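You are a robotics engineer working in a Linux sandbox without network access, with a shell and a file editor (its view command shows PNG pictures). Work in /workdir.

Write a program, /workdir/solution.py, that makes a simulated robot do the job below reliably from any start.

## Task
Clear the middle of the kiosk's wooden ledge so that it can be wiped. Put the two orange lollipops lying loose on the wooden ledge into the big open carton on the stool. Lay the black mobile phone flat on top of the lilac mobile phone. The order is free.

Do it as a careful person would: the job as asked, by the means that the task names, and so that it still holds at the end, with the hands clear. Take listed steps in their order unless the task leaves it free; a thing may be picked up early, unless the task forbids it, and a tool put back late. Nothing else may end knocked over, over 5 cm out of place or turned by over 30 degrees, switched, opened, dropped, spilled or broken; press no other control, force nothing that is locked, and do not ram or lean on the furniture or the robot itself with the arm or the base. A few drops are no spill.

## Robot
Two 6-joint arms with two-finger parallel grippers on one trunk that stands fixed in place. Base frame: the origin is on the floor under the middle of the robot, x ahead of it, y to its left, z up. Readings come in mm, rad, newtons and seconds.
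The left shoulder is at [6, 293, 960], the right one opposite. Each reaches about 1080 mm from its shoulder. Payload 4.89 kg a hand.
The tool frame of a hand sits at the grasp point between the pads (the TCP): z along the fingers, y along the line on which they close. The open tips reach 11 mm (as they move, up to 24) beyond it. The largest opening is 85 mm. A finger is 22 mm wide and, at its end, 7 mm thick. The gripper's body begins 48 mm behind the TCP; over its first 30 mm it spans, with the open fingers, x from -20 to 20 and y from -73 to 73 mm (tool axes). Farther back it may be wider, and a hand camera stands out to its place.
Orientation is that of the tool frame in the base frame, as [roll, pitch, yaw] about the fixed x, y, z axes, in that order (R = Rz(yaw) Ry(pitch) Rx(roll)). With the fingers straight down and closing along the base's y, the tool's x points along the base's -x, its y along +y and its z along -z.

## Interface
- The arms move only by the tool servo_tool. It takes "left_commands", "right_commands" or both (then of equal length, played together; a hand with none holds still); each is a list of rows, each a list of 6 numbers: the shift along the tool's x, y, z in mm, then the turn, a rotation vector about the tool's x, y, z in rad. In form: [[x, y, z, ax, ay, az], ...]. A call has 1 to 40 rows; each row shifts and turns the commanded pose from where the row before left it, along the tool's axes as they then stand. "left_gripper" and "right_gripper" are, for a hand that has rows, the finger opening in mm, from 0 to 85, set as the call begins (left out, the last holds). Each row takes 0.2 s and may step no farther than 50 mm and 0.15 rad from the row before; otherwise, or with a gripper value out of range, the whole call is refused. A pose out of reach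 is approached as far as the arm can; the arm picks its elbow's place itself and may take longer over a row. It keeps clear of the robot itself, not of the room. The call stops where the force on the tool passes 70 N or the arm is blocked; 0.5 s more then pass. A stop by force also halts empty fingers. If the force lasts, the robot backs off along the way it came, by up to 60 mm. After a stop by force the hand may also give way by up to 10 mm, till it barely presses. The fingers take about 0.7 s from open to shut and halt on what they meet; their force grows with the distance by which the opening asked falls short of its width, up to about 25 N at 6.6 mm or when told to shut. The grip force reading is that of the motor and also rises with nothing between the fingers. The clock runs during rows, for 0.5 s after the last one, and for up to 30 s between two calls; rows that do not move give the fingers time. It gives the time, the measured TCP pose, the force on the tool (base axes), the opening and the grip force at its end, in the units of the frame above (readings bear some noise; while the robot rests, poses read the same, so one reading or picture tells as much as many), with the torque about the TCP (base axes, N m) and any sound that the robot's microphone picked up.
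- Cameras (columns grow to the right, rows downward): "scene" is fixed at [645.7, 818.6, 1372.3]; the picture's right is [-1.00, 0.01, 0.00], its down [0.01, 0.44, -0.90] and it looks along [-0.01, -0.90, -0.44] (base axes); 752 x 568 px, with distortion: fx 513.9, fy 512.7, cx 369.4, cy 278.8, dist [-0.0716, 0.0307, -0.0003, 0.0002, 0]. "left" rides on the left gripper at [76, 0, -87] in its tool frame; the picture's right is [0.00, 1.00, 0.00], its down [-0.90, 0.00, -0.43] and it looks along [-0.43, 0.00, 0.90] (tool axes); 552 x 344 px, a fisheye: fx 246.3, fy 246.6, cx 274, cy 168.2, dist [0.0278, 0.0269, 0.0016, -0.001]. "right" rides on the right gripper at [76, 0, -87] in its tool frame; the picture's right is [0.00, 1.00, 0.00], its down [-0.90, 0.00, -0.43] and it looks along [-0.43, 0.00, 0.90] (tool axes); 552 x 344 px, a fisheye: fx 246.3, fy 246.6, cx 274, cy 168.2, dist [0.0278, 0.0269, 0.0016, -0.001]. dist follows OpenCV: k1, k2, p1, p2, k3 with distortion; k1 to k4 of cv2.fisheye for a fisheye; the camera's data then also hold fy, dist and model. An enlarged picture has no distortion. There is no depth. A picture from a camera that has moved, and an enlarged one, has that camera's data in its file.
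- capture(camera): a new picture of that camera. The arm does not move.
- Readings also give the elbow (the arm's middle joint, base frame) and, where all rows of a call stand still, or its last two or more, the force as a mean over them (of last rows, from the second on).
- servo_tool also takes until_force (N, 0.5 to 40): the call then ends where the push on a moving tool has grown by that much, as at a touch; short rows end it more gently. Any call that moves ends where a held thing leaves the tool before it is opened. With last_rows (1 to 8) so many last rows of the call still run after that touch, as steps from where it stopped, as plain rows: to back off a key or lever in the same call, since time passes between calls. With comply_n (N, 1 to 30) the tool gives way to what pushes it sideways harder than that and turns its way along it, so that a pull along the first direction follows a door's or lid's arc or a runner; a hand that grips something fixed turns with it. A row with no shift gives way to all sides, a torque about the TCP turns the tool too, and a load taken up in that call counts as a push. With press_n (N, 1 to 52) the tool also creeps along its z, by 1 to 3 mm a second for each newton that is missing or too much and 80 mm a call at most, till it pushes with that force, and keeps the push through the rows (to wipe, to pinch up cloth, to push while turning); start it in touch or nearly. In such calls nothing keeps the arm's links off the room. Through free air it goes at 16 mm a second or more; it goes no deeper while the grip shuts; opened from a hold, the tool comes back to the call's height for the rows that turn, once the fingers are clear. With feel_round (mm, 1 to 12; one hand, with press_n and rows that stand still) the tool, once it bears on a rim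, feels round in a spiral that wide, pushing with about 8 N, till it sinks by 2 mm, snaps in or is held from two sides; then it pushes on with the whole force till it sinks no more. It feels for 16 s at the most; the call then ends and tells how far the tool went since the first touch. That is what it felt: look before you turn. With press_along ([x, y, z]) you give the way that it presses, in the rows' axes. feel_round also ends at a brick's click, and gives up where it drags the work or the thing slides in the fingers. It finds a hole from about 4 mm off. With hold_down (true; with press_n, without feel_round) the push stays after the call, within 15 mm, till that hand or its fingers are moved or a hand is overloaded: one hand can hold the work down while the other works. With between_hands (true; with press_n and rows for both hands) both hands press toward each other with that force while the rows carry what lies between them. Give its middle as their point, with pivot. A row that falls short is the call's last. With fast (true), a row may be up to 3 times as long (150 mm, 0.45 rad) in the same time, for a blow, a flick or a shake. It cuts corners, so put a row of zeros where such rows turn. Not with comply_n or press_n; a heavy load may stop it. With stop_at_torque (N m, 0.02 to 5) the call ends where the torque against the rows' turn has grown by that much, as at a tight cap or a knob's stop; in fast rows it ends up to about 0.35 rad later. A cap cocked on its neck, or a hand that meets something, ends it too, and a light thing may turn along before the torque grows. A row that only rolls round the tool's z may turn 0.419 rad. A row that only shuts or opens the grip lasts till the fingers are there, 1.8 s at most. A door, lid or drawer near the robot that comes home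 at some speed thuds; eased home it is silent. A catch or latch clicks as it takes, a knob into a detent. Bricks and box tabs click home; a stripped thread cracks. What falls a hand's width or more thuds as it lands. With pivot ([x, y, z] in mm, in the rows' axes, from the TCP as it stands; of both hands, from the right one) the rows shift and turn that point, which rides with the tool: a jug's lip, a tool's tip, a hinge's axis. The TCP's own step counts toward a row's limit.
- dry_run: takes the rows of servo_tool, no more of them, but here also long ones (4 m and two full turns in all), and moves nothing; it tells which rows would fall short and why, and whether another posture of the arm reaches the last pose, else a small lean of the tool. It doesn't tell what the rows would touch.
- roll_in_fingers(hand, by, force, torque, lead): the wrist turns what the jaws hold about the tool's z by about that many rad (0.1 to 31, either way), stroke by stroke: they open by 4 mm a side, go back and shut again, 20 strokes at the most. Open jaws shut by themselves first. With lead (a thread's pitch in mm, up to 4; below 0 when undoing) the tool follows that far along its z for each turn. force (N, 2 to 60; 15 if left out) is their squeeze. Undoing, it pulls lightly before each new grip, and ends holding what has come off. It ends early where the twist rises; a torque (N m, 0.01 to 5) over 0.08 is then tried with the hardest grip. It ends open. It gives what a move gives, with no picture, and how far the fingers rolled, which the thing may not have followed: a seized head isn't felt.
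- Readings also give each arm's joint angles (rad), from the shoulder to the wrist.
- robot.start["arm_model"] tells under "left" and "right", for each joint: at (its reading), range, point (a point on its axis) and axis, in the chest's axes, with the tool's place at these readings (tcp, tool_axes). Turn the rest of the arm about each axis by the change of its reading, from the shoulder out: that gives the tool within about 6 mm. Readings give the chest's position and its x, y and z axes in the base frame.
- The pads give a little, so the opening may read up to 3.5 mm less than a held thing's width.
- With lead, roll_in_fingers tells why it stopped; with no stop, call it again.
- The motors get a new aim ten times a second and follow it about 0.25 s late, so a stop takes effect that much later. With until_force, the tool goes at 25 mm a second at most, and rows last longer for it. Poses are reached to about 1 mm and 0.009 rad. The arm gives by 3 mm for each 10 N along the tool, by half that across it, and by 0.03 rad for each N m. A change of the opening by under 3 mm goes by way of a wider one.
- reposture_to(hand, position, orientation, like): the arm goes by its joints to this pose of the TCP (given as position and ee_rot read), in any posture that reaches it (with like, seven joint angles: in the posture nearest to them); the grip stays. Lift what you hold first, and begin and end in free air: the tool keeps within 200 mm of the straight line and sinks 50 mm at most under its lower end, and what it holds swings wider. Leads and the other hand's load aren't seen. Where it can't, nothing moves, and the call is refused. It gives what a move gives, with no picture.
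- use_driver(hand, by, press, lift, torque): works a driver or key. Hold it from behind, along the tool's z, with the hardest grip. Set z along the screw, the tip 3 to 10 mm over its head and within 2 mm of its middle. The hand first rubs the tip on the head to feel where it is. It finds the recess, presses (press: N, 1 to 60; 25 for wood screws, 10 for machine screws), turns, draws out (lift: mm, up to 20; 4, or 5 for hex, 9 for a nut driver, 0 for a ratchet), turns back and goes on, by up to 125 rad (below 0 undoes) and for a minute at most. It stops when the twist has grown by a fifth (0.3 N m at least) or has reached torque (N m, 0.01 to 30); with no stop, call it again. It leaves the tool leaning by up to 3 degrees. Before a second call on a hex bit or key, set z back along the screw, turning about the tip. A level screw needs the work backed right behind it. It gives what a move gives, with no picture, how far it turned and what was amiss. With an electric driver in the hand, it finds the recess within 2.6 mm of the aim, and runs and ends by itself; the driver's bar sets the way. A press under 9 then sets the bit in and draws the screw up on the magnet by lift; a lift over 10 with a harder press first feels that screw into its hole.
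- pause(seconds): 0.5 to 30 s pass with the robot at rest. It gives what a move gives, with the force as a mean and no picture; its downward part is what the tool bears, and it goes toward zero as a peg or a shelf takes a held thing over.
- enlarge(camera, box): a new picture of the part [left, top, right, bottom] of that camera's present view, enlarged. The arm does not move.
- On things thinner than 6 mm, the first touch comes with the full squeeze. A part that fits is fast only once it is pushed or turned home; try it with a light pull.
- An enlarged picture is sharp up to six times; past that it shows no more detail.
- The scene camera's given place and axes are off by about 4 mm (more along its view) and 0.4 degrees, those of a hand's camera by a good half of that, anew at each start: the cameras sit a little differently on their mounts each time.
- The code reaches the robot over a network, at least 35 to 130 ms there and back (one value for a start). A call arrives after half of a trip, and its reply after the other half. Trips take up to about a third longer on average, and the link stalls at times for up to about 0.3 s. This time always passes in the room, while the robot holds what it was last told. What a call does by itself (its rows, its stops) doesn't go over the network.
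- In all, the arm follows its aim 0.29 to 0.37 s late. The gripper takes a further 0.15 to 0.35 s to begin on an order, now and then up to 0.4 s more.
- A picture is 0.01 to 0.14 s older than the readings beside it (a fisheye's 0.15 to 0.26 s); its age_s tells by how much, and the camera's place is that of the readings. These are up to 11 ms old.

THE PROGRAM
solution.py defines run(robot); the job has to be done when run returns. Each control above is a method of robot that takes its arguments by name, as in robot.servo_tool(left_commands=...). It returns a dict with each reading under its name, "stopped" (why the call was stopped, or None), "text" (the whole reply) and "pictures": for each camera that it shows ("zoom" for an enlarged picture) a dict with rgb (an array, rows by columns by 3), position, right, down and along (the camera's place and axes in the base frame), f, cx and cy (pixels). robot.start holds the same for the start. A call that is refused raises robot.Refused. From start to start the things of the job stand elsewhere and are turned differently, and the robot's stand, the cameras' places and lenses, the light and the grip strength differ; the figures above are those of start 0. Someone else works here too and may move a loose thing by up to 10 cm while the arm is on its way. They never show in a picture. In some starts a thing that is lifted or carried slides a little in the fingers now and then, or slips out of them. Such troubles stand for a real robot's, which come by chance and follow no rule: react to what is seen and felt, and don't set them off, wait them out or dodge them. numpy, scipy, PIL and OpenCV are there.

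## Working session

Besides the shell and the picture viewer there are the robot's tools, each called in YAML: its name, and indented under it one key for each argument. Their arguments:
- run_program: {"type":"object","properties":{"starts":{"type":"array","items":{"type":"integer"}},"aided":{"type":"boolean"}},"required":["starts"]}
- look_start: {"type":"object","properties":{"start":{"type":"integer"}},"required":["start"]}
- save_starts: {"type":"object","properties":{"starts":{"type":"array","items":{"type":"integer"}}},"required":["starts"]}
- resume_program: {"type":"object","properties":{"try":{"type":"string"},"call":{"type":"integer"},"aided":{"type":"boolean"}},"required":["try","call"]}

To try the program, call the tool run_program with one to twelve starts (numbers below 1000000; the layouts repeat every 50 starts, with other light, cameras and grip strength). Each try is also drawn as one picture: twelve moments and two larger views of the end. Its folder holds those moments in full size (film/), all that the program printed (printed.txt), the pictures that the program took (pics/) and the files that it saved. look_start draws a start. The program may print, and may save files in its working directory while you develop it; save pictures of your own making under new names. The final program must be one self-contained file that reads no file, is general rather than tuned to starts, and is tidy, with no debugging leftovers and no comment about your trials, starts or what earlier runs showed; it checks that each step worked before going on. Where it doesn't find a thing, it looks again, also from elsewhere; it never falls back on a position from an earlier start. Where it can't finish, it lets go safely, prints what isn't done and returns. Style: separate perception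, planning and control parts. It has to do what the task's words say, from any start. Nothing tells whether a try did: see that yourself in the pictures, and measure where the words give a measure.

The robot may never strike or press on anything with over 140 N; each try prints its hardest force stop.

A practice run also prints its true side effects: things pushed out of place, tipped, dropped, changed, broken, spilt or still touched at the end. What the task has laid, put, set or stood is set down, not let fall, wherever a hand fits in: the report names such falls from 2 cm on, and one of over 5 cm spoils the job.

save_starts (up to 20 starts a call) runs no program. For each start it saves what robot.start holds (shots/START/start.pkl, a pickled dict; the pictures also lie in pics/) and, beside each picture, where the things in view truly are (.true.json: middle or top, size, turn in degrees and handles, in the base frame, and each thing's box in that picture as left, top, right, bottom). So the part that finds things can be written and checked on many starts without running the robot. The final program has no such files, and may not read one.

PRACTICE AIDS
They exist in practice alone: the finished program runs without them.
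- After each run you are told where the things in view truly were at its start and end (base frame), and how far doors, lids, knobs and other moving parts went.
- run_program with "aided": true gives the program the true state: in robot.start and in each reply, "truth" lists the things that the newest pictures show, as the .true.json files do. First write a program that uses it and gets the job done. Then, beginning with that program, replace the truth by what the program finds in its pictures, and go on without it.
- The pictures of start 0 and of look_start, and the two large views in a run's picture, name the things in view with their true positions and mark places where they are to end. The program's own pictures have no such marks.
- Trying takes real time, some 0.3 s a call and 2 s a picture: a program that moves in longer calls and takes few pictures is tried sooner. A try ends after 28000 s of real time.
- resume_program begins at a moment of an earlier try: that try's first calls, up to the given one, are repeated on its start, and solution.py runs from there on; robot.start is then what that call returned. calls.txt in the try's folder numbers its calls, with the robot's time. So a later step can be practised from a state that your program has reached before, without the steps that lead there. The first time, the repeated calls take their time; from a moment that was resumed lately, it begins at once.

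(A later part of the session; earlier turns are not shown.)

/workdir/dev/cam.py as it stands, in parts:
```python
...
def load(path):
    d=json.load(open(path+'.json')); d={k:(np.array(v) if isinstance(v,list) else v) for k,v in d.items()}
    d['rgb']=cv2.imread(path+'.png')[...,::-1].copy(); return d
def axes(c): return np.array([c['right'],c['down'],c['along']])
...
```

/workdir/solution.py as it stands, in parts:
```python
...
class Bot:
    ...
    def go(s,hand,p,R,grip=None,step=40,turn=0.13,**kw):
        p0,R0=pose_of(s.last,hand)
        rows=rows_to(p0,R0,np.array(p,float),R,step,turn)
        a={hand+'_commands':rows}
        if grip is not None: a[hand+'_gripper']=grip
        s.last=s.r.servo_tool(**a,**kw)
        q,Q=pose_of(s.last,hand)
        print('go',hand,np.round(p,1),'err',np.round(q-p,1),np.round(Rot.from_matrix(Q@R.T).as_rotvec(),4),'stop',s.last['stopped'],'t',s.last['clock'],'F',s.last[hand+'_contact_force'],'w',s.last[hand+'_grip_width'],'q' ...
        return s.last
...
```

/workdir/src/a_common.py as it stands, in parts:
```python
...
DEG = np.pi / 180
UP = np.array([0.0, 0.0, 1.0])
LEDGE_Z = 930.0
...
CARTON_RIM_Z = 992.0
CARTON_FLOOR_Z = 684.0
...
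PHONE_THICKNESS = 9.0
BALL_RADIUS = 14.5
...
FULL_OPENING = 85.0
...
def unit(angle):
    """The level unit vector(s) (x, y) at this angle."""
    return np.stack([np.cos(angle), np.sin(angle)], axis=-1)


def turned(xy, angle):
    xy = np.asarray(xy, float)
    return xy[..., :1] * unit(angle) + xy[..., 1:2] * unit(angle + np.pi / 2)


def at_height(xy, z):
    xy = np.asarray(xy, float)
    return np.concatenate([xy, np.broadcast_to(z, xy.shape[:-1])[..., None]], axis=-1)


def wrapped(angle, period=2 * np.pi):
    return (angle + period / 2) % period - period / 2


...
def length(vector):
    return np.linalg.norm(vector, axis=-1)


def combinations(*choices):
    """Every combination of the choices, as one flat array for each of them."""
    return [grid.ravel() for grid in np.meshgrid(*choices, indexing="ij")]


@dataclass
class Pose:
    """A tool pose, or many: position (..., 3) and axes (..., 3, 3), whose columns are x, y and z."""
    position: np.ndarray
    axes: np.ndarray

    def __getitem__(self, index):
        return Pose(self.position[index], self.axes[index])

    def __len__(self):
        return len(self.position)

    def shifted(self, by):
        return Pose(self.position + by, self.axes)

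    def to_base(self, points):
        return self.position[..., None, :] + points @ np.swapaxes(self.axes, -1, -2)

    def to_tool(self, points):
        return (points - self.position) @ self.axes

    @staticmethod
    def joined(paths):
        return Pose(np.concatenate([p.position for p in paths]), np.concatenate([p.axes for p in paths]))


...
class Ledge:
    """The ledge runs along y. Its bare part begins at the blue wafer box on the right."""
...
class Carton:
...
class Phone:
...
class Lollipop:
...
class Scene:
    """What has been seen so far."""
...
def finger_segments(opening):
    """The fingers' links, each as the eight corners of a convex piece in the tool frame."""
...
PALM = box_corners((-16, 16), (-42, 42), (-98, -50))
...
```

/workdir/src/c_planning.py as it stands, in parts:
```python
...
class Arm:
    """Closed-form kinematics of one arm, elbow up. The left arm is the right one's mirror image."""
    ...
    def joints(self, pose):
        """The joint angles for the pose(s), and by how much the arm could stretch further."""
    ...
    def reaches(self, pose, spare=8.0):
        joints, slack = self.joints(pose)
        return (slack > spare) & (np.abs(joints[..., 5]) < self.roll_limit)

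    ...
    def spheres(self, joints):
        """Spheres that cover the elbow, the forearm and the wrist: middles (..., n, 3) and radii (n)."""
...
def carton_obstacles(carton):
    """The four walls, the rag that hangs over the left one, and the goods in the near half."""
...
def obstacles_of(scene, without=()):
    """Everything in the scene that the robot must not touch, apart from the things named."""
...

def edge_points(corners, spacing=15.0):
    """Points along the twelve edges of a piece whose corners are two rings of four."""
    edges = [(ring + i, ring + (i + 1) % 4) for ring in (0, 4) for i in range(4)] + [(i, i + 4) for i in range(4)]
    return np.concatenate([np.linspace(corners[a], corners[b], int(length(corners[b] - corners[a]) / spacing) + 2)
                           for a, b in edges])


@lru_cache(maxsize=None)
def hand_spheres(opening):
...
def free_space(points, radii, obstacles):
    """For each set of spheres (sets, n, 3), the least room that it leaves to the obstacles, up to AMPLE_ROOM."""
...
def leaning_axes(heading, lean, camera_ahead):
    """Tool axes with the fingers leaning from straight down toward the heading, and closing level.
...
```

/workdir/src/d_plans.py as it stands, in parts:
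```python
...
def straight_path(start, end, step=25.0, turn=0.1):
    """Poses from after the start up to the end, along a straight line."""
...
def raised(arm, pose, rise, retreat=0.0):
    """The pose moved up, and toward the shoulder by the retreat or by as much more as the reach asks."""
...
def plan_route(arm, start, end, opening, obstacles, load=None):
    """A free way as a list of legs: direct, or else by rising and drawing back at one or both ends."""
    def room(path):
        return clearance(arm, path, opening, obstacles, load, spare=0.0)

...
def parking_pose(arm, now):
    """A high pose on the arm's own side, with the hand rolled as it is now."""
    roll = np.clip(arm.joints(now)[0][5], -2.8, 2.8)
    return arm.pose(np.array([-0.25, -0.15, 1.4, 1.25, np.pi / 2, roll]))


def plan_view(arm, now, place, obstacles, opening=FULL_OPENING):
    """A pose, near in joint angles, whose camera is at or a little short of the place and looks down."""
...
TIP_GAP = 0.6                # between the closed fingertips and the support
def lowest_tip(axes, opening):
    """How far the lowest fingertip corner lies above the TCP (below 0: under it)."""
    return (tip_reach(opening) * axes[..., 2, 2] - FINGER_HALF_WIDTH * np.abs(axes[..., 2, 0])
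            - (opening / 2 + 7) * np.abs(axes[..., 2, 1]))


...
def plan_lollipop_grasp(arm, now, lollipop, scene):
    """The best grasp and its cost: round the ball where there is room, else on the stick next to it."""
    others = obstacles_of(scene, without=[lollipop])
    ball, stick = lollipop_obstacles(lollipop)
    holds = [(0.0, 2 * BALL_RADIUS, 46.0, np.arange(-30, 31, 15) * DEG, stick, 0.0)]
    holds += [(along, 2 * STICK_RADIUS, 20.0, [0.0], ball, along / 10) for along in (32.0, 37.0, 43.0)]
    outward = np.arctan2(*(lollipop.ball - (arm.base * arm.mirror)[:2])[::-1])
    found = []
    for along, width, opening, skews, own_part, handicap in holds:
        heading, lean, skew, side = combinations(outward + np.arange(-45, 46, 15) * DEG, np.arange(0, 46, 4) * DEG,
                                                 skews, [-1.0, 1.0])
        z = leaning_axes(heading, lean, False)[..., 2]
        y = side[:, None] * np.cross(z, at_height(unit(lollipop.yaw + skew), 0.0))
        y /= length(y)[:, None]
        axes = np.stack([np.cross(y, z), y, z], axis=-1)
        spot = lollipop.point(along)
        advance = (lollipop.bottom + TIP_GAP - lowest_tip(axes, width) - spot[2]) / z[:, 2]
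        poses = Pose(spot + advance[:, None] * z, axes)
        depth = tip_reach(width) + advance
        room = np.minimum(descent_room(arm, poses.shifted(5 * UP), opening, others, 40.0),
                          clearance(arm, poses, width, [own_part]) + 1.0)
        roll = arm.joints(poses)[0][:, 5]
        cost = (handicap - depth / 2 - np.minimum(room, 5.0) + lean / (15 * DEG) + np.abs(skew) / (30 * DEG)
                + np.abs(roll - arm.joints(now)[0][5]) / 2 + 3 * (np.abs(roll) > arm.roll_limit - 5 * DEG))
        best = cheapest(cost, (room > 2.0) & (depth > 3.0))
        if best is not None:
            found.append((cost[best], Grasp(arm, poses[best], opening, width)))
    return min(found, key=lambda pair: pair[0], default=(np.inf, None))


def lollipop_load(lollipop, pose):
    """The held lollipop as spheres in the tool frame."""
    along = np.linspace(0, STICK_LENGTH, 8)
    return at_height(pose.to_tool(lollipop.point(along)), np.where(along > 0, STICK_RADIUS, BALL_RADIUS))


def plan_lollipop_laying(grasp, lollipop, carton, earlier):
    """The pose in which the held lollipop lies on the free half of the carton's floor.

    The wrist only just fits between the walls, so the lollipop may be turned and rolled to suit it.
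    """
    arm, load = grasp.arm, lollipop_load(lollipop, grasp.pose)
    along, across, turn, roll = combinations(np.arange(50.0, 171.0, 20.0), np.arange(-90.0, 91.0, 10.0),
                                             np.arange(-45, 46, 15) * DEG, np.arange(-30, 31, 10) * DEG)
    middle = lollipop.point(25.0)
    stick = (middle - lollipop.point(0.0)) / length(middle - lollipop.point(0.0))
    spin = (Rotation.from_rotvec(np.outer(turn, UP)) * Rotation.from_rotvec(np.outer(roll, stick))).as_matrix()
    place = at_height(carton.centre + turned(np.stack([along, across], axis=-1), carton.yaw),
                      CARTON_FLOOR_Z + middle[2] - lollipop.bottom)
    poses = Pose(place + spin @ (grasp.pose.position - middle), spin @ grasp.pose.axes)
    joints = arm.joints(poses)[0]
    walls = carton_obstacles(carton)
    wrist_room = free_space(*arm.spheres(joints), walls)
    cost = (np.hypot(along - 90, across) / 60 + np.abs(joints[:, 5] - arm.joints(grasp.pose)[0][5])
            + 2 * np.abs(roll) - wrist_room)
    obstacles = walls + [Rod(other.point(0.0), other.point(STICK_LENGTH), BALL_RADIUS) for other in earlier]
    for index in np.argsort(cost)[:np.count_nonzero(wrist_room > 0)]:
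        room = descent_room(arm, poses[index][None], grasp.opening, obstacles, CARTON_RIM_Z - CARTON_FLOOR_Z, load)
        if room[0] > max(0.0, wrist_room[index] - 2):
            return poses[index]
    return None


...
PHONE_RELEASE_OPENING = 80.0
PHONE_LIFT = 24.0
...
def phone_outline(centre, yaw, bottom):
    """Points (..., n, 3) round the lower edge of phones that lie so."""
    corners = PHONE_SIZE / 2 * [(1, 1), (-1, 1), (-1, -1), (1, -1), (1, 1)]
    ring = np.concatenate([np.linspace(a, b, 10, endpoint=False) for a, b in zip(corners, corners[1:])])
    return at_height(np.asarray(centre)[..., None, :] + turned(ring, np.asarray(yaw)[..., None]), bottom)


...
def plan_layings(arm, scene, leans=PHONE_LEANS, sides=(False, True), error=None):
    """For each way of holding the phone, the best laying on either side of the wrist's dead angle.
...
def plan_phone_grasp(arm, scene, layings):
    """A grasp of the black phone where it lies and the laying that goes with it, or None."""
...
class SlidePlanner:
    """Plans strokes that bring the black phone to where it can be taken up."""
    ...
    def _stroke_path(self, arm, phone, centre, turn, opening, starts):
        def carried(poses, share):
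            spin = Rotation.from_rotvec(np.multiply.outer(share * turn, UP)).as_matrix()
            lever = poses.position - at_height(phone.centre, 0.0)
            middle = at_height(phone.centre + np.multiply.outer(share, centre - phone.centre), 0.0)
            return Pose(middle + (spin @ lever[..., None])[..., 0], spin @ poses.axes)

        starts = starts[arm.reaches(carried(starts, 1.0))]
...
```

View /workdir/dev/a.jpg

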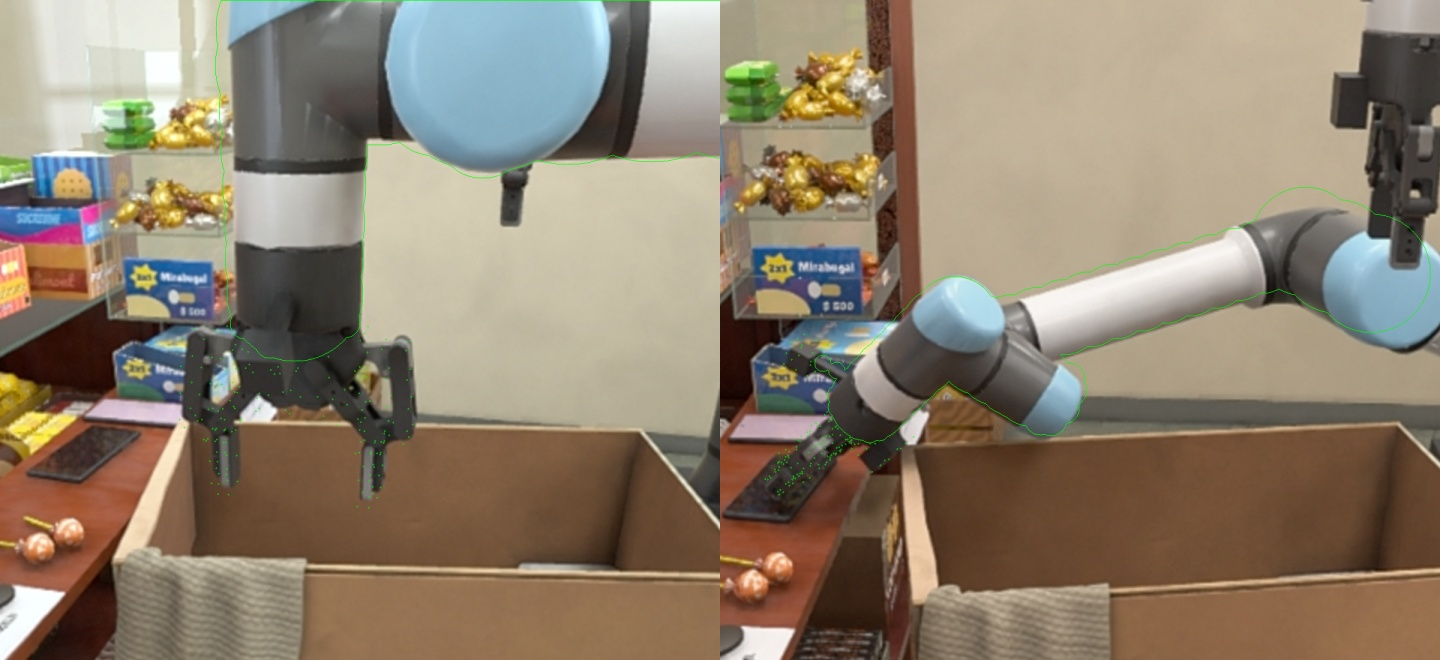

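```bash
cd /workdir; cat > dev/t6.py <<'E'
import sys,pickle,time,json; sys.path.insert(0,'dev')
exec(open('src/a_common.py').read()+open('src/c_planning.py').read()+open('src/d_plans.py').read())
st=pickle.load(open(f'shots/0/start.pkl','rb')); L=Arm('left',st)
for o in ([-50,0],[0,0],[50,50]):
    ca=Carton(np.array([546,20])+o,10*DEG); walls=carton_obstacles(ca)
    print(o)
    for zx in (-.45,-.3,-.15,0,.15,.3,.45):
        line=''
        for zy in (-.15,0,.15,.3,.45,.55):
            along,across=combinations(np.arange(10.,191,20),np.arange(-120.,121,6))
            A=leaning_axes(np.arctan2(zy,zx),np.arcsin(np.hypot(zx,zy)),False)
            P=Pose(at_height(ca.centre+turned(np.stack([along,across],-1),ca.yaw),709),np.broadcast_to(A,(len(along),3,3)))
            m,r=L.spheres(L.joints(P)[0]); room=free_space(m,r,walls); i=room.argmax()
            line+=f'{room[i]:4.0f}({along[i]:3.0f},{across[i]:4.0f}) '
        print(f'{zx:5.2f}',line)
E
python3 dev/t6.py
```

```text
[-50, 0]
-0.45   -8( 10,-120)    1( 10, -90)    2( 10, -54)    3( 10, -12)    3( 10,  24)    4( 10,  48) 
-0.30   -2( 10,-120)    5( 10, -90)    7( 10, -54)    9( 10, -18)    9( 10,  18)    9( 30,  42) 
-0.15   -1( 10,-120)    9( 10, -96)    9( 10, -54)   13( 10, -18)   15( 10,  18)   16( 10,  42) 
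 0.00   -1( 10,-120)   12( 10, -96)   15( 10, -60)   15( 10, -24)   16( 10,  12)   15( 10,  36) 
 0.15   -6( 10,-120)   10( 10,-102)   12( 10, -66)   12( 10, -30)   12( 10,   6)   13( 10,  30) 
 0.30  -13( 10,-120)   10( 10,-114)   10( 10, -78)   10( 10, -42)   10( 10,  -6)   10( 10,  18) 
 0.45  -15( 10,-120)    8( 10,-120)   10( 10, -84)   10( 10, -48)   10( 10, -12)    9( 10,  12) 
[0, 0]
-0.45   -6( 10,-120)    2( 10, -90)    3( 10, -48)    5( 10, -12)    5( 10,  24)    7( 10,  48) 
-0.30   -2( 10,-120)    5( 10, -90)    6( 10, -54)    8( 10, -18)    9( 10,  18)    9( 30,  42) 
-0.15    2( 10,-120)   11( 10, -90)   13( 10, -54)   15( 10, -18)   14( 10,  18)   13( 10,  42) 
 0.00   -4( 10,-120)    9( 50,-102)   11( 10, -60)   12( 10, -24)   11( 10,  12)   11( 10,  36) 
 0.15  -10( 10,-120)    9( 10,-108)   10( 30, -72)   10( 10, -36)   10( 10,   0)   10( 10,  24) 
 0.30  -19( 10,-120)    5( 10,-114)    6( 10, -78)    7( 10, -42)    6( 10,  -6)    5( 10,  18) 
 0.45  -23( 10,-120)    2( 10,-120)    4( 10, -90)    4( 10, -54)    5( 10, -18)    4( 10,   6) 
[50, 50]
-0.45    7( 10,-120)    8( 10, -84)    8( 10, -48)    9( 10, -12)    9( 10,  24)    9( 10,  54) 
-0.30    0( 10,-120)    8( 10, -90)    9( 10, -54)    9( 10, -12)   12( 10,  24)   13( 10,  48) 
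-0.15    6( 10,-120)   14( 10, -90)   15( 10, -54)   15( 10, -18)   15( 10,  18)   14( 10,  42) 
 0.00   -0( 10,-120)   12( 10, -96)   13( 10, -60)   13( 10, -24)   12( 10,  12)   11( 10,  36) 
 0.15   -7( 10,-120)    9( 30,-108)   10( 10, -66)   10( 10, -30)   10( 10,   0)   10( 10,  24) 
 0.30  -16( 10,-120)    8( 10,-114)    9( 10, -78)    9( 10, -42)    7( 10,  -6)    6( 10,  18) 
 0.45  -20( 10,-120)    2( 10,-120)    6( 10, -84)    5( 10, -48)    4( 30, -18)   -2( 30,   0) 
```

```bash
cd /workdir; python3 - <<'E'
s=open('src/d_plans.py').read()
s=s.replace("np.arange(50.0, 171.0, 20.0), np.arange(-90.0, 91.0, 10.0),","np.arange(30.0, 131.0, 20.0), np.arange(-96.0, 97.0, 6.0),")
s=s.replace("np.arange(-45, 46, 15) * DEG, np.arange(-30, 31, 10) * DEG)\n    middle","np.arange(-80, 81, 20) * DEG, np.arange(-24, 25, 8) * DEG)\n    middle")
s=s.replace('''        advance = (lollipop.bottom + TIP_GAP - lowest_tip(axes, width) - spot[2]) / z[:, 2]
''','''        lowest = np.minimum(lowest_tip(axes, width), lowest_tip(axes, opening))
        advance = (lollipop.bottom + TIP_GAP - lowest - spot[2]) / z[:, 2]
''')
s=s.replace('''@dataclass
class Grasp:
    """Where the fingers close: at this pose, their tips just clear the support once they hold the thing."""
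    arm: Arm
    pose: Pose
    opening: float           # on the way in
    width: float             # of the thing
''','''@dataclass
class Grasp:
    """Where the fingers close: at this pose, their tips just clear the support once they hold the thing."""
    arm: Arm
    pose: Pose
    opening: float           # on the way in
    width: float             # of the thing


def moved_along(pose, origin, target, turn):
    """The pose(s) carried along with a thing that goes from the origin to the target (x, y) and turns."""
    spin = Rotation.from_rotvec(np.multiply.outer(turn, UP)).as_matrix()
    lever = pose.position - at_height(origin, 0.0)
    return Pose(at_height(target, 0.0) + (spin @ lever[..., None])[..., 0], spin @ pose.axes)
''')
s=s.replace('''            spin = Rotation.from_rotvec(np.multiply.outer(share * turn, UP)).as_matrix()
            lever = poses.position - at_height(phone.centre, 0.0)
            middle = at_height(phone.centre + np.multiply.outer(share, centre - phone.centre), 0.0)
            return Pose(middle + (spin @ lever[..., None])[..., 0], spin @ poses.axes)
''','''            middle = phone.centre + np.multiply.outer(share, centre - phone.centre)
            return moved_along(poses, phone.centre, middle, share * turn)
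''')
open('src/d_plans.py','w').write(s)
E
cat > src/b_perception.py <<'E'
# ======================================================================================
# Perception
# ======================================================================================

class View:
    """A picture of a hand's fisheye camera, with the parts that the hand and its load hide masked out."""

    def __init__(self, picture, tool, opening):
        self.picture = picture
        self.position = np.asarray(picture["position"], float)
        self.axes = np.array([picture["right"], picture["down"], picture["along"]], float)
        self.rgb = np.asarray(picture["rgb"], np.float32)
        rows, columns = np.indices(self.rgb.shape[:2])
        self.free = (np.hypot(columns - picture["cx"], rows - picture["cy"]) < 1.13 * picture["f"]).astype(np.uint8)
        for piece in finger_segments(opening) + [PALM]:
            self.hide(tool.to_base(edge_points(piece, 8.0)))

    def hide(self, points, border=7):
        """Mask the convex outline of these points."""
        outline = cv2.convexHull(self.project(points).round().astype(np.int32))
        cv2.fillConvexPoly(self.free, outline, 0)
        cv2.polylines(self.free, [outline], True, 0, 2 * border)

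    def project(self, points):
        """The pixels (..., 2) at which points (..., 3) appear."""
        seen = (points - self.position) @ self.axes.T
        radius = np.maximum(length(seen[..., :2]), 1e-9)
        angle = np.arctan2(radius, seen[..., 2])
        spread = angle * np.polyval([*self.picture["dist"][::-1], 1.0], np.minimum(angle, 1.5) ** 2)
        return (seen[..., :2] * (spread / radius)[..., None] * (self.picture["f"], self.picture["fy"])
                + (self.picture["cx"], self.picture["cy"]))

    def sample(self, points):
        """The colours at a grid of points (rows, columns, 3), and which of them are in sight."""
        pixels = self.project(points).astype(np.float32)
        return (cv2.remap(self.rgb, pixels, None, cv2.INTER_LINEAR, borderMode=cv2.BORDER_REPLICATE),
                cv2.remap(self.free, pixels, None, cv2.INTER_NEAREST) > 0)


E
python3 - <<'E'
s=open('/workdir/src/c_planning.py').read()
a=s.index('def edge_points'); b=s.index('@lru_cache')
open('/workdir/src/a_common.py','a').write(s[a:b].replace('spacing=15.0','spacing'))
open('/workdir/src/c_planning.py','w').write(s[:a]+s[b:])
E
cat > src/e_control.py <<'E'
# ======================================================================================
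# Control
# ======================================================================================

class Trouble(Exception):
    """A step did not work. The job lets go, looks again and tries anew."""


class Slipped(Trouble):
    """The held thing has left the fingers."""


class Hand:
    """Moves one arm and its gripper, and keeps their latest readings."""

    MAX_ROWS = 40
    TOUCH_FORCE = 4.0

    def __init__(self, robot, name):
        self.robot, self.name = robot, name
        self.arm = Arm(name, robot.start)
        self._read(robot.start)
        self.aim = self.pose
        self.load = None

    def _read(self, reply):
        self.pose = Pose(np.array(reply[f"{self.name}_position"], float),
                         Rotation.from_euler("xyz", reply[f"{self.name}_ee_rot"]).as_matrix())
        self.opening = float(np.clip(reply[f"{self.name}_grip_width"], 0, FULL_OPENING))
        self.force = np.array(reply[f"{self.name}_contact_force"], float)
        self.torque = np.array(reply[f"{self.name}_torque"], float)

    def follow(self, path, opening=None, **options):
        """Go through the poses, one a row. Gives why the hand stopped short, or None."""
        if opening is not None:
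            options[f"{self.name}_gripper"] = float(opening)
        for first in range(0, len(path), self.MAX_ROWS):
            poses = Pose.joined([self.aim[None], path[first:first + self.MAX_ROWS]])
            back = np.swapaxes(poses.axes[:-1], 1, 2)
            rows = np.hstack([(back @ np.diff(poses.position, axis=0)[..., None])[..., 0],
                              Rotation.from_matrix(back @ poses.axes[1:]).as_rotvec()])
            reply = self.robot.servo_tool(**{f"{self.name}_commands": rows.tolist()}, **options)
            self._read(reply)
            self._update_aim(poses[-1], reply["stopped"])
            if reply["stopped"] and "left the tool" in reply["stopped"] and self.load is not None:
                self.load = None
                raise Slipped("the held thing slipped out of the fingers")
            if reply["stopped"]:
                return reply["stopped"]
        return None

    def _update_aim(self, ordered, stopped):
        """Rows go on from the commanded pose, which the hand only nearly reaches."""
        miss = self.pose.position - ordered.position
        twist = Rotation.from_matrix(ordered.axes.T @ self.pose.axes).as_rotvec()
        if stopped or length(miss) > 3.0 or length(twist) > 0.02:
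            self.aim = self.pose
        else:
            self.aim = Pose(ordered.position + miss / 2, ordered.axes @ Rotation.from_rotvec(twist / 2).as_matrix())

    def move(self, pose, opening=None, step=25.0):
        """Go straight to the pose."""
        for _ in range(3):
            stopped = self.follow(straight_path(self.aim, pose, step), opening)
            if not stopped:
                return
            if "left the tool" not in stopped:
                break
        raise Trouble(f"the {self.name} hand was {stopped}")

    def rise(self, height, step=25.0):
        self.move(raised(self.arm, self.aim, height), step=step)

    def travel(self, pose, obstacles):
        """Go to the pose by a way that is free."""
        legs = plan_route(self.arm, self.aim, pose, self.opening, obstacles, self.load)
        if legs is None:
            raise Trouble(f"no free way for the {self.name} hand")
        stopped = self.follow(Pose.joined([part for leg in legs for part in (leg, leg[-1:])]))
        if stopped:
            raise Trouble(f"the {self.name} hand was {stopped}")

    def lower(self, pose, beyond=4.0, force=TOUCH_FORCE):
        """Feel down toward the pose. Gives how far above it the hand touched, or None if it did not."""
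        stopped = self.follow(straight_path(self.aim, pose.shifted(-beyond * UP), 2.5), until_force=force)
        return self.pose.position[2] - pose.position[2] if stopped else None

    def set_fingers(self, opening):
        """Open or close the fingers and wait till they stand still."""
        self.follow(self.aim[None], opening)
        for _ in range(4):
            before = self.opening
            if abs(self.opening - opening) < 1.0:
                return
            self.rest()
            if abs(self.opening - before) < 0.6:
                return

    def rest(self):
        self._read(self.robot.pause(seconds=0.5))

    def look(self):
        """A picture taken once the arm has settled."""
        self.rest()
        return View(self.robot.capture(camera=self.name)["pictures"][self.name], self.pose, self.opening)


class Job:
    """The steps of the job, each checked before the next."""

    HOVER = 50.0
    TRIES = 8

    def __init__(self, robot):
        self.robot = robot
        self.hands = {name: Hand(robot, name) for name in ("left", "right")}
        self.hand = None             # the one at work; the other is parked
        self.scene = Scene()
        self.in_carton = []
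        self.stacked = False

    # ---- Getting about and looking ---------------------------------------------------

    def use(self, name):
        if self.hand is not self.hands[name]:
            for other in self.hands.values():
                if other.name != name:
                    self.park(other)
            self.hand = self.hands[name]

    def park(self, hand):
        hand.travel(parking_pose(hand.arm, hand.aim), obstacles_of(self.scene))

    def view_from(self, place):
        obstacles = obstacles_of(self.scene)
        pose = plan_view(self.hand.arm, self.hand.aim, np.array(place, float), obstacles)
        if pose is None:
            raise Trouble("the camera cannot get to its viewpoint")
        self.hand.travel(pose, obstacles)
        if self.hand.opening < FULL_OPENING - 3:
            self.hand.set_fingers(FULL_OPENING)
        return self.hand.look()

    def locate_furniture(self):
        scene = self.scene
        for place in ((660, 50, 1330), (560, 120, 1360), (620, -40, 1300)):
            scene.carton = scene.carton or find_carton(self.view_from(place))
        if scene.carton is None:
            raise Trouble("the carton was not found")
        for ahead, aside in ((340, -40), (300, -120), (300, 60)):
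            scene.ledge = scene.ledge or find_ledge(self.view_from((*(scene.carton.centre + (ahead, aside)), 1210)))
        if scene.ledge is None:
            raise Trouble("the ledge was not found")

    def note_things(self, view):
        scene = self.scene
        scene.lollipops = find_lollipops(view, scene.ledge)
        scene.lilac = find_lilac_phone(view, scene.ledge) or scene.lilac
        scene.black = find_black_phone(view, scene.ledge, scene.lilac)

    def survey(self, middle, enough):
        """Look at the ledge from above, and from other places for as long as something is missing."""
        ledge = self.scene.ledge
        for ahead, aside, height in ((60, 0, 260), (70, 110, 220), (70, -70, 220), (0, 40, 310)):
            self.note_things(self.view_from((ledge.front + ahead, ledge.right + middle + aside, LEDGE_Z + height)))
            if enough():
                return True
        return False

    def hover_over(self, pose):
        """Go above the pose and look at the things from there."""
        self.hand.travel(raised(self.hand.arm, pose, self.HOVER), obstacles_of(self.scene))
        if self.hand.opening < FULL_OPENING - 3:
            self.hand.set_fingers(FULL_OPENING)
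        return self.hand.look()

    def close_on(self, grasp, height):
        """Feel down to the support on both sides of a thing of this height, and close the fingers on it."""
        hand = self.hand
        closing_reach = max(0.0, lowest_tip(grasp.pose.axes, grasp.opening) - lowest_tip(grasp.pose.axes, grasp.width))
        on_support = grasp.pose.shifted(-(closing_reach + TIP_GAP) * UP)
        if abs(hand.opening - grasp.opening) > 3:
            hand.set_fingers(grasp.opening)
        hand.move(raised(hand.arm, on_support, height + 8), step=12.0)
        touch = hand.lower(on_support)
        if touch is not None and touch > 4.0:
            raise Trouble("a finger came down on something")
        hand.move(grasp.pose.shifted((touch or 0.0) * UP))
        hand.set_fingers(0.0)
        if not grasp.width - 6.0 < hand.opening < grasp.width + 4.0:
            raise Trouble("the fingers did not close on the thing")

    def let_go(self):
        """Set down whatever is held, open the fingers and lift them clear."""
        hand = self.hand
        if hand.load is not None:
            hand.load = None
            over_ledge = hand.pose.position[0] > self.scene.ledge.front
            hand.lower(hand.aim, hand.pose.position[2] - (LEDGE_Z if over_ledge else CARTON_FLOOR_Z))
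        hand.set_fingers(min(hand.opening + 10, FULL_OPENING))
        if hand.pose.position[2] < LEDGE_Z + 60:
            hand.rise(30.0, step=10.0)

    # ---- Lollipops -------------------------------------------------------------------

    def lollipop_step(self):
        """Put one more lollipop into the carton. Gives True once there is none left on the ledge."""
        scene = self.scene
        self.use("left")
        self.survey(370, lambda: len(scene.lollipops) + len(self.in_carton) >= 2)
        if not scene.lollipops:
            return True
        lollipop, grasp = self.take_lollipop()
        self.lay_lollipop(lollipop, grasp)
        return False

    def choose_lollipop(self):
        for hand in self.hands.values():
            options = [(*plan_lollipop_grasp(hand.arm, hand.aim, one, self.scene), one) for one in self.scene.lollipops]
            _, grasp, lollipop = min(options, key=lambda option: option[0])
            if grasp is not None:
                return lollipop, grasp
        raise Trouble("no hand can get at a lollipop")

    def take_lollipop(self):
        scene = self.scene
        for _ in range(4):
            planned, grasp = self.choose_lollipop()
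            self.use(grasp.arm.name)
            scene.lollipops = find_lollipops(self.hover_over(grasp.pose), scene.ledge)
            if not scene.lollipops:
                break
            lollipop = min(scene.lollipops, key=lambda one: length(one.ball - planned.ball))
            turn = wrapped(lollipop.yaw - planned.yaw)
            if length(lollipop.ball - planned.ball) < 6.0 and abs(turn) < 6 * DEG:
                grasp = replace(grasp, pose=moved_along(grasp.pose, planned.ball, lollipop.ball, turn))
                self.close_on(grasp, 2 * BALL_RADIUS)
                self.hand.load = lollipop_load(lollipop, self.hand.pose)
                scene.lollipops = [other for other in scene.lollipops if other is not lollipop]
                return lollipop, grasp
        raise Trouble("the lollipop is not where it was seen")

    def lay_lollipop(self, lollipop, grasp):
        hand, scene = self.hand, self.scene
        depth = CARTON_RIM_Z - CARTON_FLOOR_Z + 40
        for _ in range(3):
            laying = plan_lollipop_laying(grasp, lollipop, scene.carton, self.in_carton)
            if laying is None:
                raise Trouble("the hand does not fit into the carton")
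            hand.travel(laying.shifted(depth * UP), obstacles_of(scene))
            view = hand.look()
            if not shows_lollipop(view, hand.pose.to_base(hand.load[:, :3])):
                hand.load = None
                raise Slipped("the lollipop is not in the fingers")
            carton = find_carton(view)
            if carton is None or length(carton.centre - scene.carton.centre) < 10.0:
                break
            scene.carton = carton
        hand.move(laying.shifted(20 * UP), step=32.0)
        if hand.lower(laying, beyond=20.0) is None:
            raise Trouble("the carton's floor was not felt")
        ball, end = hand.pose.to_base(hand.load[[0, -1], :3])[:, :2]
        hand.load = None
        hand.set_fingers(grasp.opening)
        hand.move(laying.shifted(self.HOVER * UP), step=12.0)
        lying = find_lollipops_near(hand.look(), ball, CARTON_FLOOR_Z)
        self.in_carton.append(Lollipop(ball, np.arctan2(*(end - ball)[::-1]), CARTON_FLOOR_Z))
        hand.move(laying.shifted(depth * UP), step=32.0)

    # ---- The phone -------------------------------------------------------------------

    def phone_step(self):
        """Work toward the black phone lying on the lilac one. Gives True once it is seen to."""
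        scene = self.scene
        self.use("right")
        if not self.survey(150, lambda: scene.black and scene.lilac):
            raise Trouble("a phone was not found")
        self.stacked = scene.black.bottom > LEDGE_Z and length(scene.black.centre - scene.lilac.centre) < 22.0
        if self.stacked:
            return True
        grasp, laying = self.reach_phone()
        self.close_on(grasp, PHONE_THICKNESS)
        self.lay_phone(laying)
        return False

    def reach_phone(self):
        """Bring the right hand over the black phone, first sliding that to where it can be gripped if need be."""
        scene, taker = self.scene, self.hands["right"].arm
        slides = None
        for _ in range(10):
            layings = plan_layings(taker, scene)
            layings = [one for one in layings if one.cost <= min(other.cost for other in layings) + 7.0]
            plan = plan_phone_grasp(taker, scene, layings)
            if plan is not None:
                grasp, laying = plan
                self.use("right")
                pose = self.confirm_phone(grasp.pose, grasp.pose)
                if pose is not None:
                    return replace(grasp, pose=pose), laying
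                continue
            slides = slides or SlidePlanner(taker, scene, layings)
            stroke = slides.plan([taker, self.hands["left"].arm], scene.black)
            if stroke is None:
                break
            self.use(stroke.arm.name)
            path = self.confirm_phone(stroke.path[0], stroke.path)
            if path is not None:
                slides.visited.append(scene.black)
                self.slide_phone(replace(stroke, path=path))
        raise Trouble("the black phone cannot be brought within grasp")

    def confirm_phone(self, pose, plan):
        """Look from above the pose. Gives the plan's poses adjusted to what is seen, or None if a phone has moved."""
        scene = self.scene
        black, lilac = scene.black, scene.lilac
        self.note_things(self.hover_over(pose))
        if scene.black is None:
            raise Trouble("the black phone is not where it was seen")
        turn = wrapped(scene.black.yaw - black.yaw, np.pi)
        if max(length(scene.black.centre - black.centre), length(scene.lilac.centre - lilac.centre) / 2,
               80 * abs(turn)) > 5.0:
            return None
        return moved_along(plan, black.centre, scene.black.centre, turn)

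    def slide_phone(self, stroke):
        hand, start = self.hand, stroke.path[0]
        if stroke.opening < FULL_OPENING:
            hand.set_fingers(stroke.opening)
        hand.move(raised(hand.arm, start, 8.0), step=12.0)
        touch = hand.lower(start)
        if touch is None or touch > 4.0:
            raise Trouble("the fingertips did not come down on the phone")
        hand.follow(stroke.path[[0, 0, 0, *range(len(stroke.path)), -1]].shifted(touch * UP),
                    press_n=14.0, press_along=(-UP @ hand.aim.axes).tolist())
        hand.aim = hand.pose
        hand.rise(15.0, step=5.0)
        self.scene.black = None
        self.note_things(self.hover_over(stroke.path[-1]))
        if self.scene.black is None:
            raise Trouble("the black phone was not seen after sliding it")

    def lay_phone(self, laying):
        hand, scene = self.hand, self.scene
        phone, scene.black = scene.black, None
        hand.load = at_height(hand.pose.to_tool(phone_outline(phone.centre, phone.yaw, phone.bottom)), 0.0)
        hand.rise(LEDGE_Z + PHONE_LIFT - phone.bottom, step=8.0)
        hand.look()
        hand.travel(laying.pose.shifted((PHONE_LIFT - PHONE_THICKNESS) * UP), obstacles_of(scene))
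        hand.look()
        touch = hand.lower(laying.pose, force=6.0)
        if touch is None:
            raise Trouble("the lilac phone was not felt under the black one")
        hand.load = None
        hand.set_fingers(PHONE_RELEASE_OPENING)
        hand.rise(35.0, step=7.0)

    # ---- The whole -------------------------------------------------------------------

    def persist(self, step):
        """Repeat the step till it says that it is done, letting go and starting anew after any trouble."""
        for _ in range(self.TRIES):
            try:
                if step() is not False:
                    return True
            except (Trouble, self.robot.Refused) as trouble:
                print(f"Trying again: {trouble}")
                self.let_go()
        return False

    def do(self):
        self.use("left")
        if self.persist(self.locate_furniture):
            self.persist(self.lollipop_step)
            self.persist(self.phone_step)
        self.park(self.hand)


def run(robot):
    Job(robot).do()
E
cat > dev/harness.py <<'E'


# ======================= practice harness (not part of the final program) ==============
import pickle as _pk, time as _tm
_LOG=[]; _ST={'truth':[], 'known':{}}
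class _Rec:
    def __init__(s,r): s._r=r; s.start=r.start; s.Refused=r.Refused
    def __getattr__(s,n):
        f=getattr(s._r,n)
        def g(**k):
            r=f(**k); _ST['n']=_ST.get('n',0)+1
            if n=='capture': _ST['truth']=r.get('truth') or []
            elif n=='servo_tool':
                h='left' if 'left_commands' in k else 'right'
                print('  #%d t%.1f %s rows%d'%(_ST['n'],r['clock'],h,len(k[h+'_commands'])),{a:b for a,b in k.items() if 'commands' not in a and a!='press_along'},r[h+'_position'],'w',r[h+'_grip_width'],'gf',r[h+'_gripper_force'],'F',r[h+'_contact_force'],(r['stopped'] or '')[11:70],[(a,r[a]) for a in r if 'reach' in a or 'sound' in a or 'heard' in a])
            return r
        return g
_look=Hand.look
def _look2(self):
    import sys
    v=_look(self); v.truth=_ST['truth']; f=sys._getframe(1); tag=f.f_code.co_name+'<'+f.f_back.f_code.co_name
    _LOG.append(dict(picture=dict(v.picture),position=self.pose.position,axes=self.pose.axes,opening=self.opening,truth=v.truth,tag=tag,load=self.load,call=_ST['n']))
    print(' LOOK',len(_LOG)-1,tag,[(t['name'][:3],*t.get('centre',t.get('top')),t.get('yaw'),t.get('tilt')) for t in v.truth if t['name']=='mobile phone' or (t['name']=='lollipop' and t['centre'][1]<380)])
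    return v
Hand.look=_look2
_run=run
def run(robot):
    try: _run(_Rec(robot))
    finally: _pk.dump(_LOG,open('log.pkl','wb')); print('cpu',_tm.process_time())
E
cat > dev/stubs.py <<'E'
def _all(v): return v.truth
def _off():
    return _ST['off']
def find_carton(v):
    t=[t for t in v.truth if t['name']=='big carton' and 'top' in t]
    if not t: return None
    _ST.setdefault('off',np.array(t[0]['top'][:2])-[634,36]); y=(t[0]['yaw']+90)*DEG
    return Carton(np.array(t[0]['top'][:2])-90*unit(y),y)
def find_ledge(v): return Ledge(850+_off()[0],-308+_off()[1])
def find_lollipops(v,l): return [Lollipop(np.array(t['centre'][:2])-35*unit(t['yaw']*DEG),t['yaw']*DEG) for t in v.truth if t['name']=='lollipop' and 930<t['centre'][2]<955 and t['centre'][1]<l.right+660]
def find_lollipops_near(v,p,z): return []
def shows_lollipop(v,p): return True
def _ph(v): return [Phone(np.array(t['centre'][:2]),wrapped((t['yaw']+90)*DEG,np.pi),930. if t['centre'][2]<939 else 939.) for t in v.truth if t['name']=='mobile phone']
def _bright(v,p): return np.median(v.sample(at_height(p.centre+np.outer(np.linspace(-70,70,15),unit(p.yaw)),p.top)[None])[0][...,2])>130
def find_lilac_phone(v,l): return next((p for p in _ph(v) if _bright(v,p)),None)
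def find_black_phone(v,l,li): return max((p for p in _ph(v) if not _bright(v,p) and (p.bottom>930 or li is None or length(p.centre-li.centre)>20)),key=lambda p:p.bottom,default=None)
E
cat > dev/build.sh <<'E'
cd /workdir; cat src/a_common.py src/b_perception.py src/c_planning.py src/d_plans.py src/e_control.py > dev/core.py; cat dev/core.py "$@" > solution.py
E
sh dev/build.sh dev/harness.py dev/stubs.py; python3 -c "import solution"
```

```text
(no output)
```

run_program:
  starts: [0]
  aided: true

```text
start 0: the program ran to its end; ended at 159 s after 83 calls; force stops 0; side effects: none; picture: runs/006_start0/film.png
truly, at the start (base frame, mm): lollipop middle [934.0, 141.0, 939.0], turned -15.0 degrees; big carton top [634.0, 36.0, 684.0], turned -80.0 degrees; lollipop middle [915.0, 98.0, 939.0], turned -30.0 degrees; mobile phone middle [949.0, -109.0, 934.0], turned 110.0 degrees; mobile phone middle [945.0, -245.0, 934.0], turned -90.0 degrees
truly, at the end (base frame, mm): lollipop middle [662.0, 53.0, 694.0], turned 6.0 degrees; lollipop middle [672.0, -20.0, 694.0], turned 28.0 degrees; mobile phone middle [946.0, -245.0, 943.0], turned 90.0 degrees; mobile phone middle [945.0, -245.0, 934.0], turned -90.0 degrees; wrapped bonbon middle [896.0, -456.0, 1305.0], turned 90.0 degrees; wrapped bonbon middle [896.0, -439.0, 1192.0], turned -95.0 degrees; lollipop middle [937.0, 413.0, 1251.0], turned 3.0 degrees; lollipop middle [931.0, 421.0, 1238.0], turned -35.0 degrees; wrapped bonbon middle [903.0, -480.0, 1283.0], turned -54.0 degrees; wrapped bonbon middle [894.0, -519.0, 1279.0], turned -90.0 degrees; wrapped bonbon middle [898.0, -490.0, 1193.0], turned -87.0 degrees; wrapped bonbon middle [915.0, -445.0, 1283.0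], turned 0.0 degrees; wrapped bonbon middle [900.0, -476.0, 1166.0], turned 101.0 degrees; beige rag middle [702.0, 229.0, 923.0], its own corners [[626.0, 265.0, 807.0], [615.0, 183.0, 904.0], [774.0, 199.0, 879.0], [789.0, 250.0, 844.0]], 24% lying open; wrapped bonbon middle [911.0, -429.0, 1166.0], turned 179.0 degrees; lollipop middle [929.0, 402.0, 1145.0], turned 16.0 degrees
truly, parts that move: brass door key turns from -35 (shut) to 100 (open) degrees: -0 at the start, -0 to -0 on the way, -0 at the end; steel door key turns from -35 (shut) to 100 (open) degrees: 0 at the start, 0 to 0 on the way, 0 at the end
.3 left rows21 {} [488.4, 391.4, 1261.4] w 85.3 gf 0.1 F [-0.4, 0.7, 0.6]  []
  #59 t114.9 right rows19 {} [879.0, -168.7, 1067.7] w 85.0 gf 0.1 F [0.0, -0.1, 0.0]  []
 LOOK 11 view_from<survey [('lol', 662.0, 53.0, 694.0, 6.0, 8), ('lol', 672.0, -20.0, 694.0, 28.0, 8), ('mob', 949.0, -109.0, 934.0, 110.0, 0), ('mob', 945.0, -245.0, 934.0, -90.0, 0)]
  #62 t122.2 right rows26 {} [949.6, -110.6, 997.4] w 85.0 gf 0.0 F [0.4, -0.1, -0.5]  []
 LOOK 12 hover_over<confirm_phone [('lol', 662.0, 53.0, 694.0, 6.0, 8), ('lol', 672.0, -20.0, 694.0, 28.0, 8), ('mob', 949.0, -109.0, 934.0, 110.0, 0), ('mob', 945.0, -245.0, 934.0, -90.0, 0)]
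  #65 t125.0 right rows4 {} [949.5, -108.6, 960.2] w 85.0 gf 0.0 F [-0.7, 0.9, -0.1]  []
  #66 t127.8 right rows9 {'until_force': 4.0} [949.3, -108.8, 943.7] w 85.0 gf 0.4 F [1.7, 0.1, 1.3] row 9 (right hand): the force on the tool changed by as muc []
  #67 t128.8 right rows1 {} [948.3, -108.8, 947.8] w 85.0 gf 0.1 F [0.8, 0.3, 0.2]  []
  #68 t130.9 right rows1 {'right_gripper': 0.0} [948.0, -108.8, 947.4] w 74.9 gf 25.1 F [-0.4, -0.5, -0.2]  []
  #70 t133.5 right rows4 {} [948.9, -109.1, 972.5] w 74.9 gf 24.6 F [-0.5, -0.5, -2.6]  []
 LOOK 13 lay_phone<phone_step [('lol', 662.0, 53.0, 694.0, 6.0, 8), ('lol', 672.0, -20.0, 694.0, 28.0, 8), ('mob', 950.0, -109.0, 959.0, 110.0, 0), ('mob', 945.0, -245.0, 934.0, -90.0, 0)]
  #73 t138.8 right rows16 {} [944.8, -244.8, 973.5] w 74.9 gf 25.2 F [0.8, 0.1, -1.3]  []
 LOOK 14 lay_phone<phone_step [('lol', 662.0, 53.0, 694.0, 6.0, 8), ('lol', 672.0, -20.0, 694.0, 28.0, 8), ('mob', 946.0, -245.0, 961.0, 90.0, 0), ('mob', 945.0, -245.0, 934.0, -90.0, 0)]
  #76 t142.4 right rows8 {'until_force': 6.0} [944.9, -244.9, 956.4] w 74.9 gf 24.6 F [-0.5, -0.3, 0.2] row 8 (right hand): the force on the tool changed by as muc []
  #77 t144.2 right rows1 {'right_gripper': 80.0} [944.9, -244.9, 956.4] w 80.3 gf 0.1 F [0.5, 0.0, 0.1]  []
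  #78 t146.2 right rows6 {} [944.5, -244.8, 991.5] w 80.3 gf 0.1 F [0.3, 0.5, 0.2]  []
  #79 t152.0 right rows25 {} [879.6, -154.9, 1068.7] w 80.3 gf 0.2 F [-0.3, 0.8, -0.9]  []
  #80 t153.2 right rows1 {'right_gripper': 85.0} [879.6, -154.8, 1068.7] w 85.0 gf 0.0 F [-0.6, 0.6, -0.3]  []
 LOOK 15 view_from<survey [('lol', 662.0, 53.0, 694.0, 6.0, 8), ('lol', 672.0, -20.0, 694.0, 28.0, 8), ('mob', 946.0, -245.0, 943.0, 90.0, 0), ('mob', 945.0, -245.0, 934.0, -90.0, 0)]
  #83 t159.0 right rows19 {} [490.4, -392.5, 1262.2] w 85.0 gf 0.0 F [-0.5, 0.0, -0.6]  []
cpu 1.980457873
```

```bash
cd /workdir; python3 - <<'E'
s=open('dev/harness.py').read()
s=s.replace("_LOG=[];","""_print=print; _TR=[]
def print(*a):
    t=' '.join(map(str,a)); _TR.append(t)
    if not t.startswith((' ','cpu')): _print(t)
_LOG=[];""")
s=s.replace("print('cpu',_tm.process_time())","print('cpu',_tm.process_time()); open('trace.txt','w').write('\\n'.join(_TR).replace('.0,',',').replace('.0)',')'))")
open('dev/harness.py','w').write(s)
E
sh dev/build.sh dev/harness.py dev/stubs.py; python3 -c "import solution"
```

```text
(no output)
```

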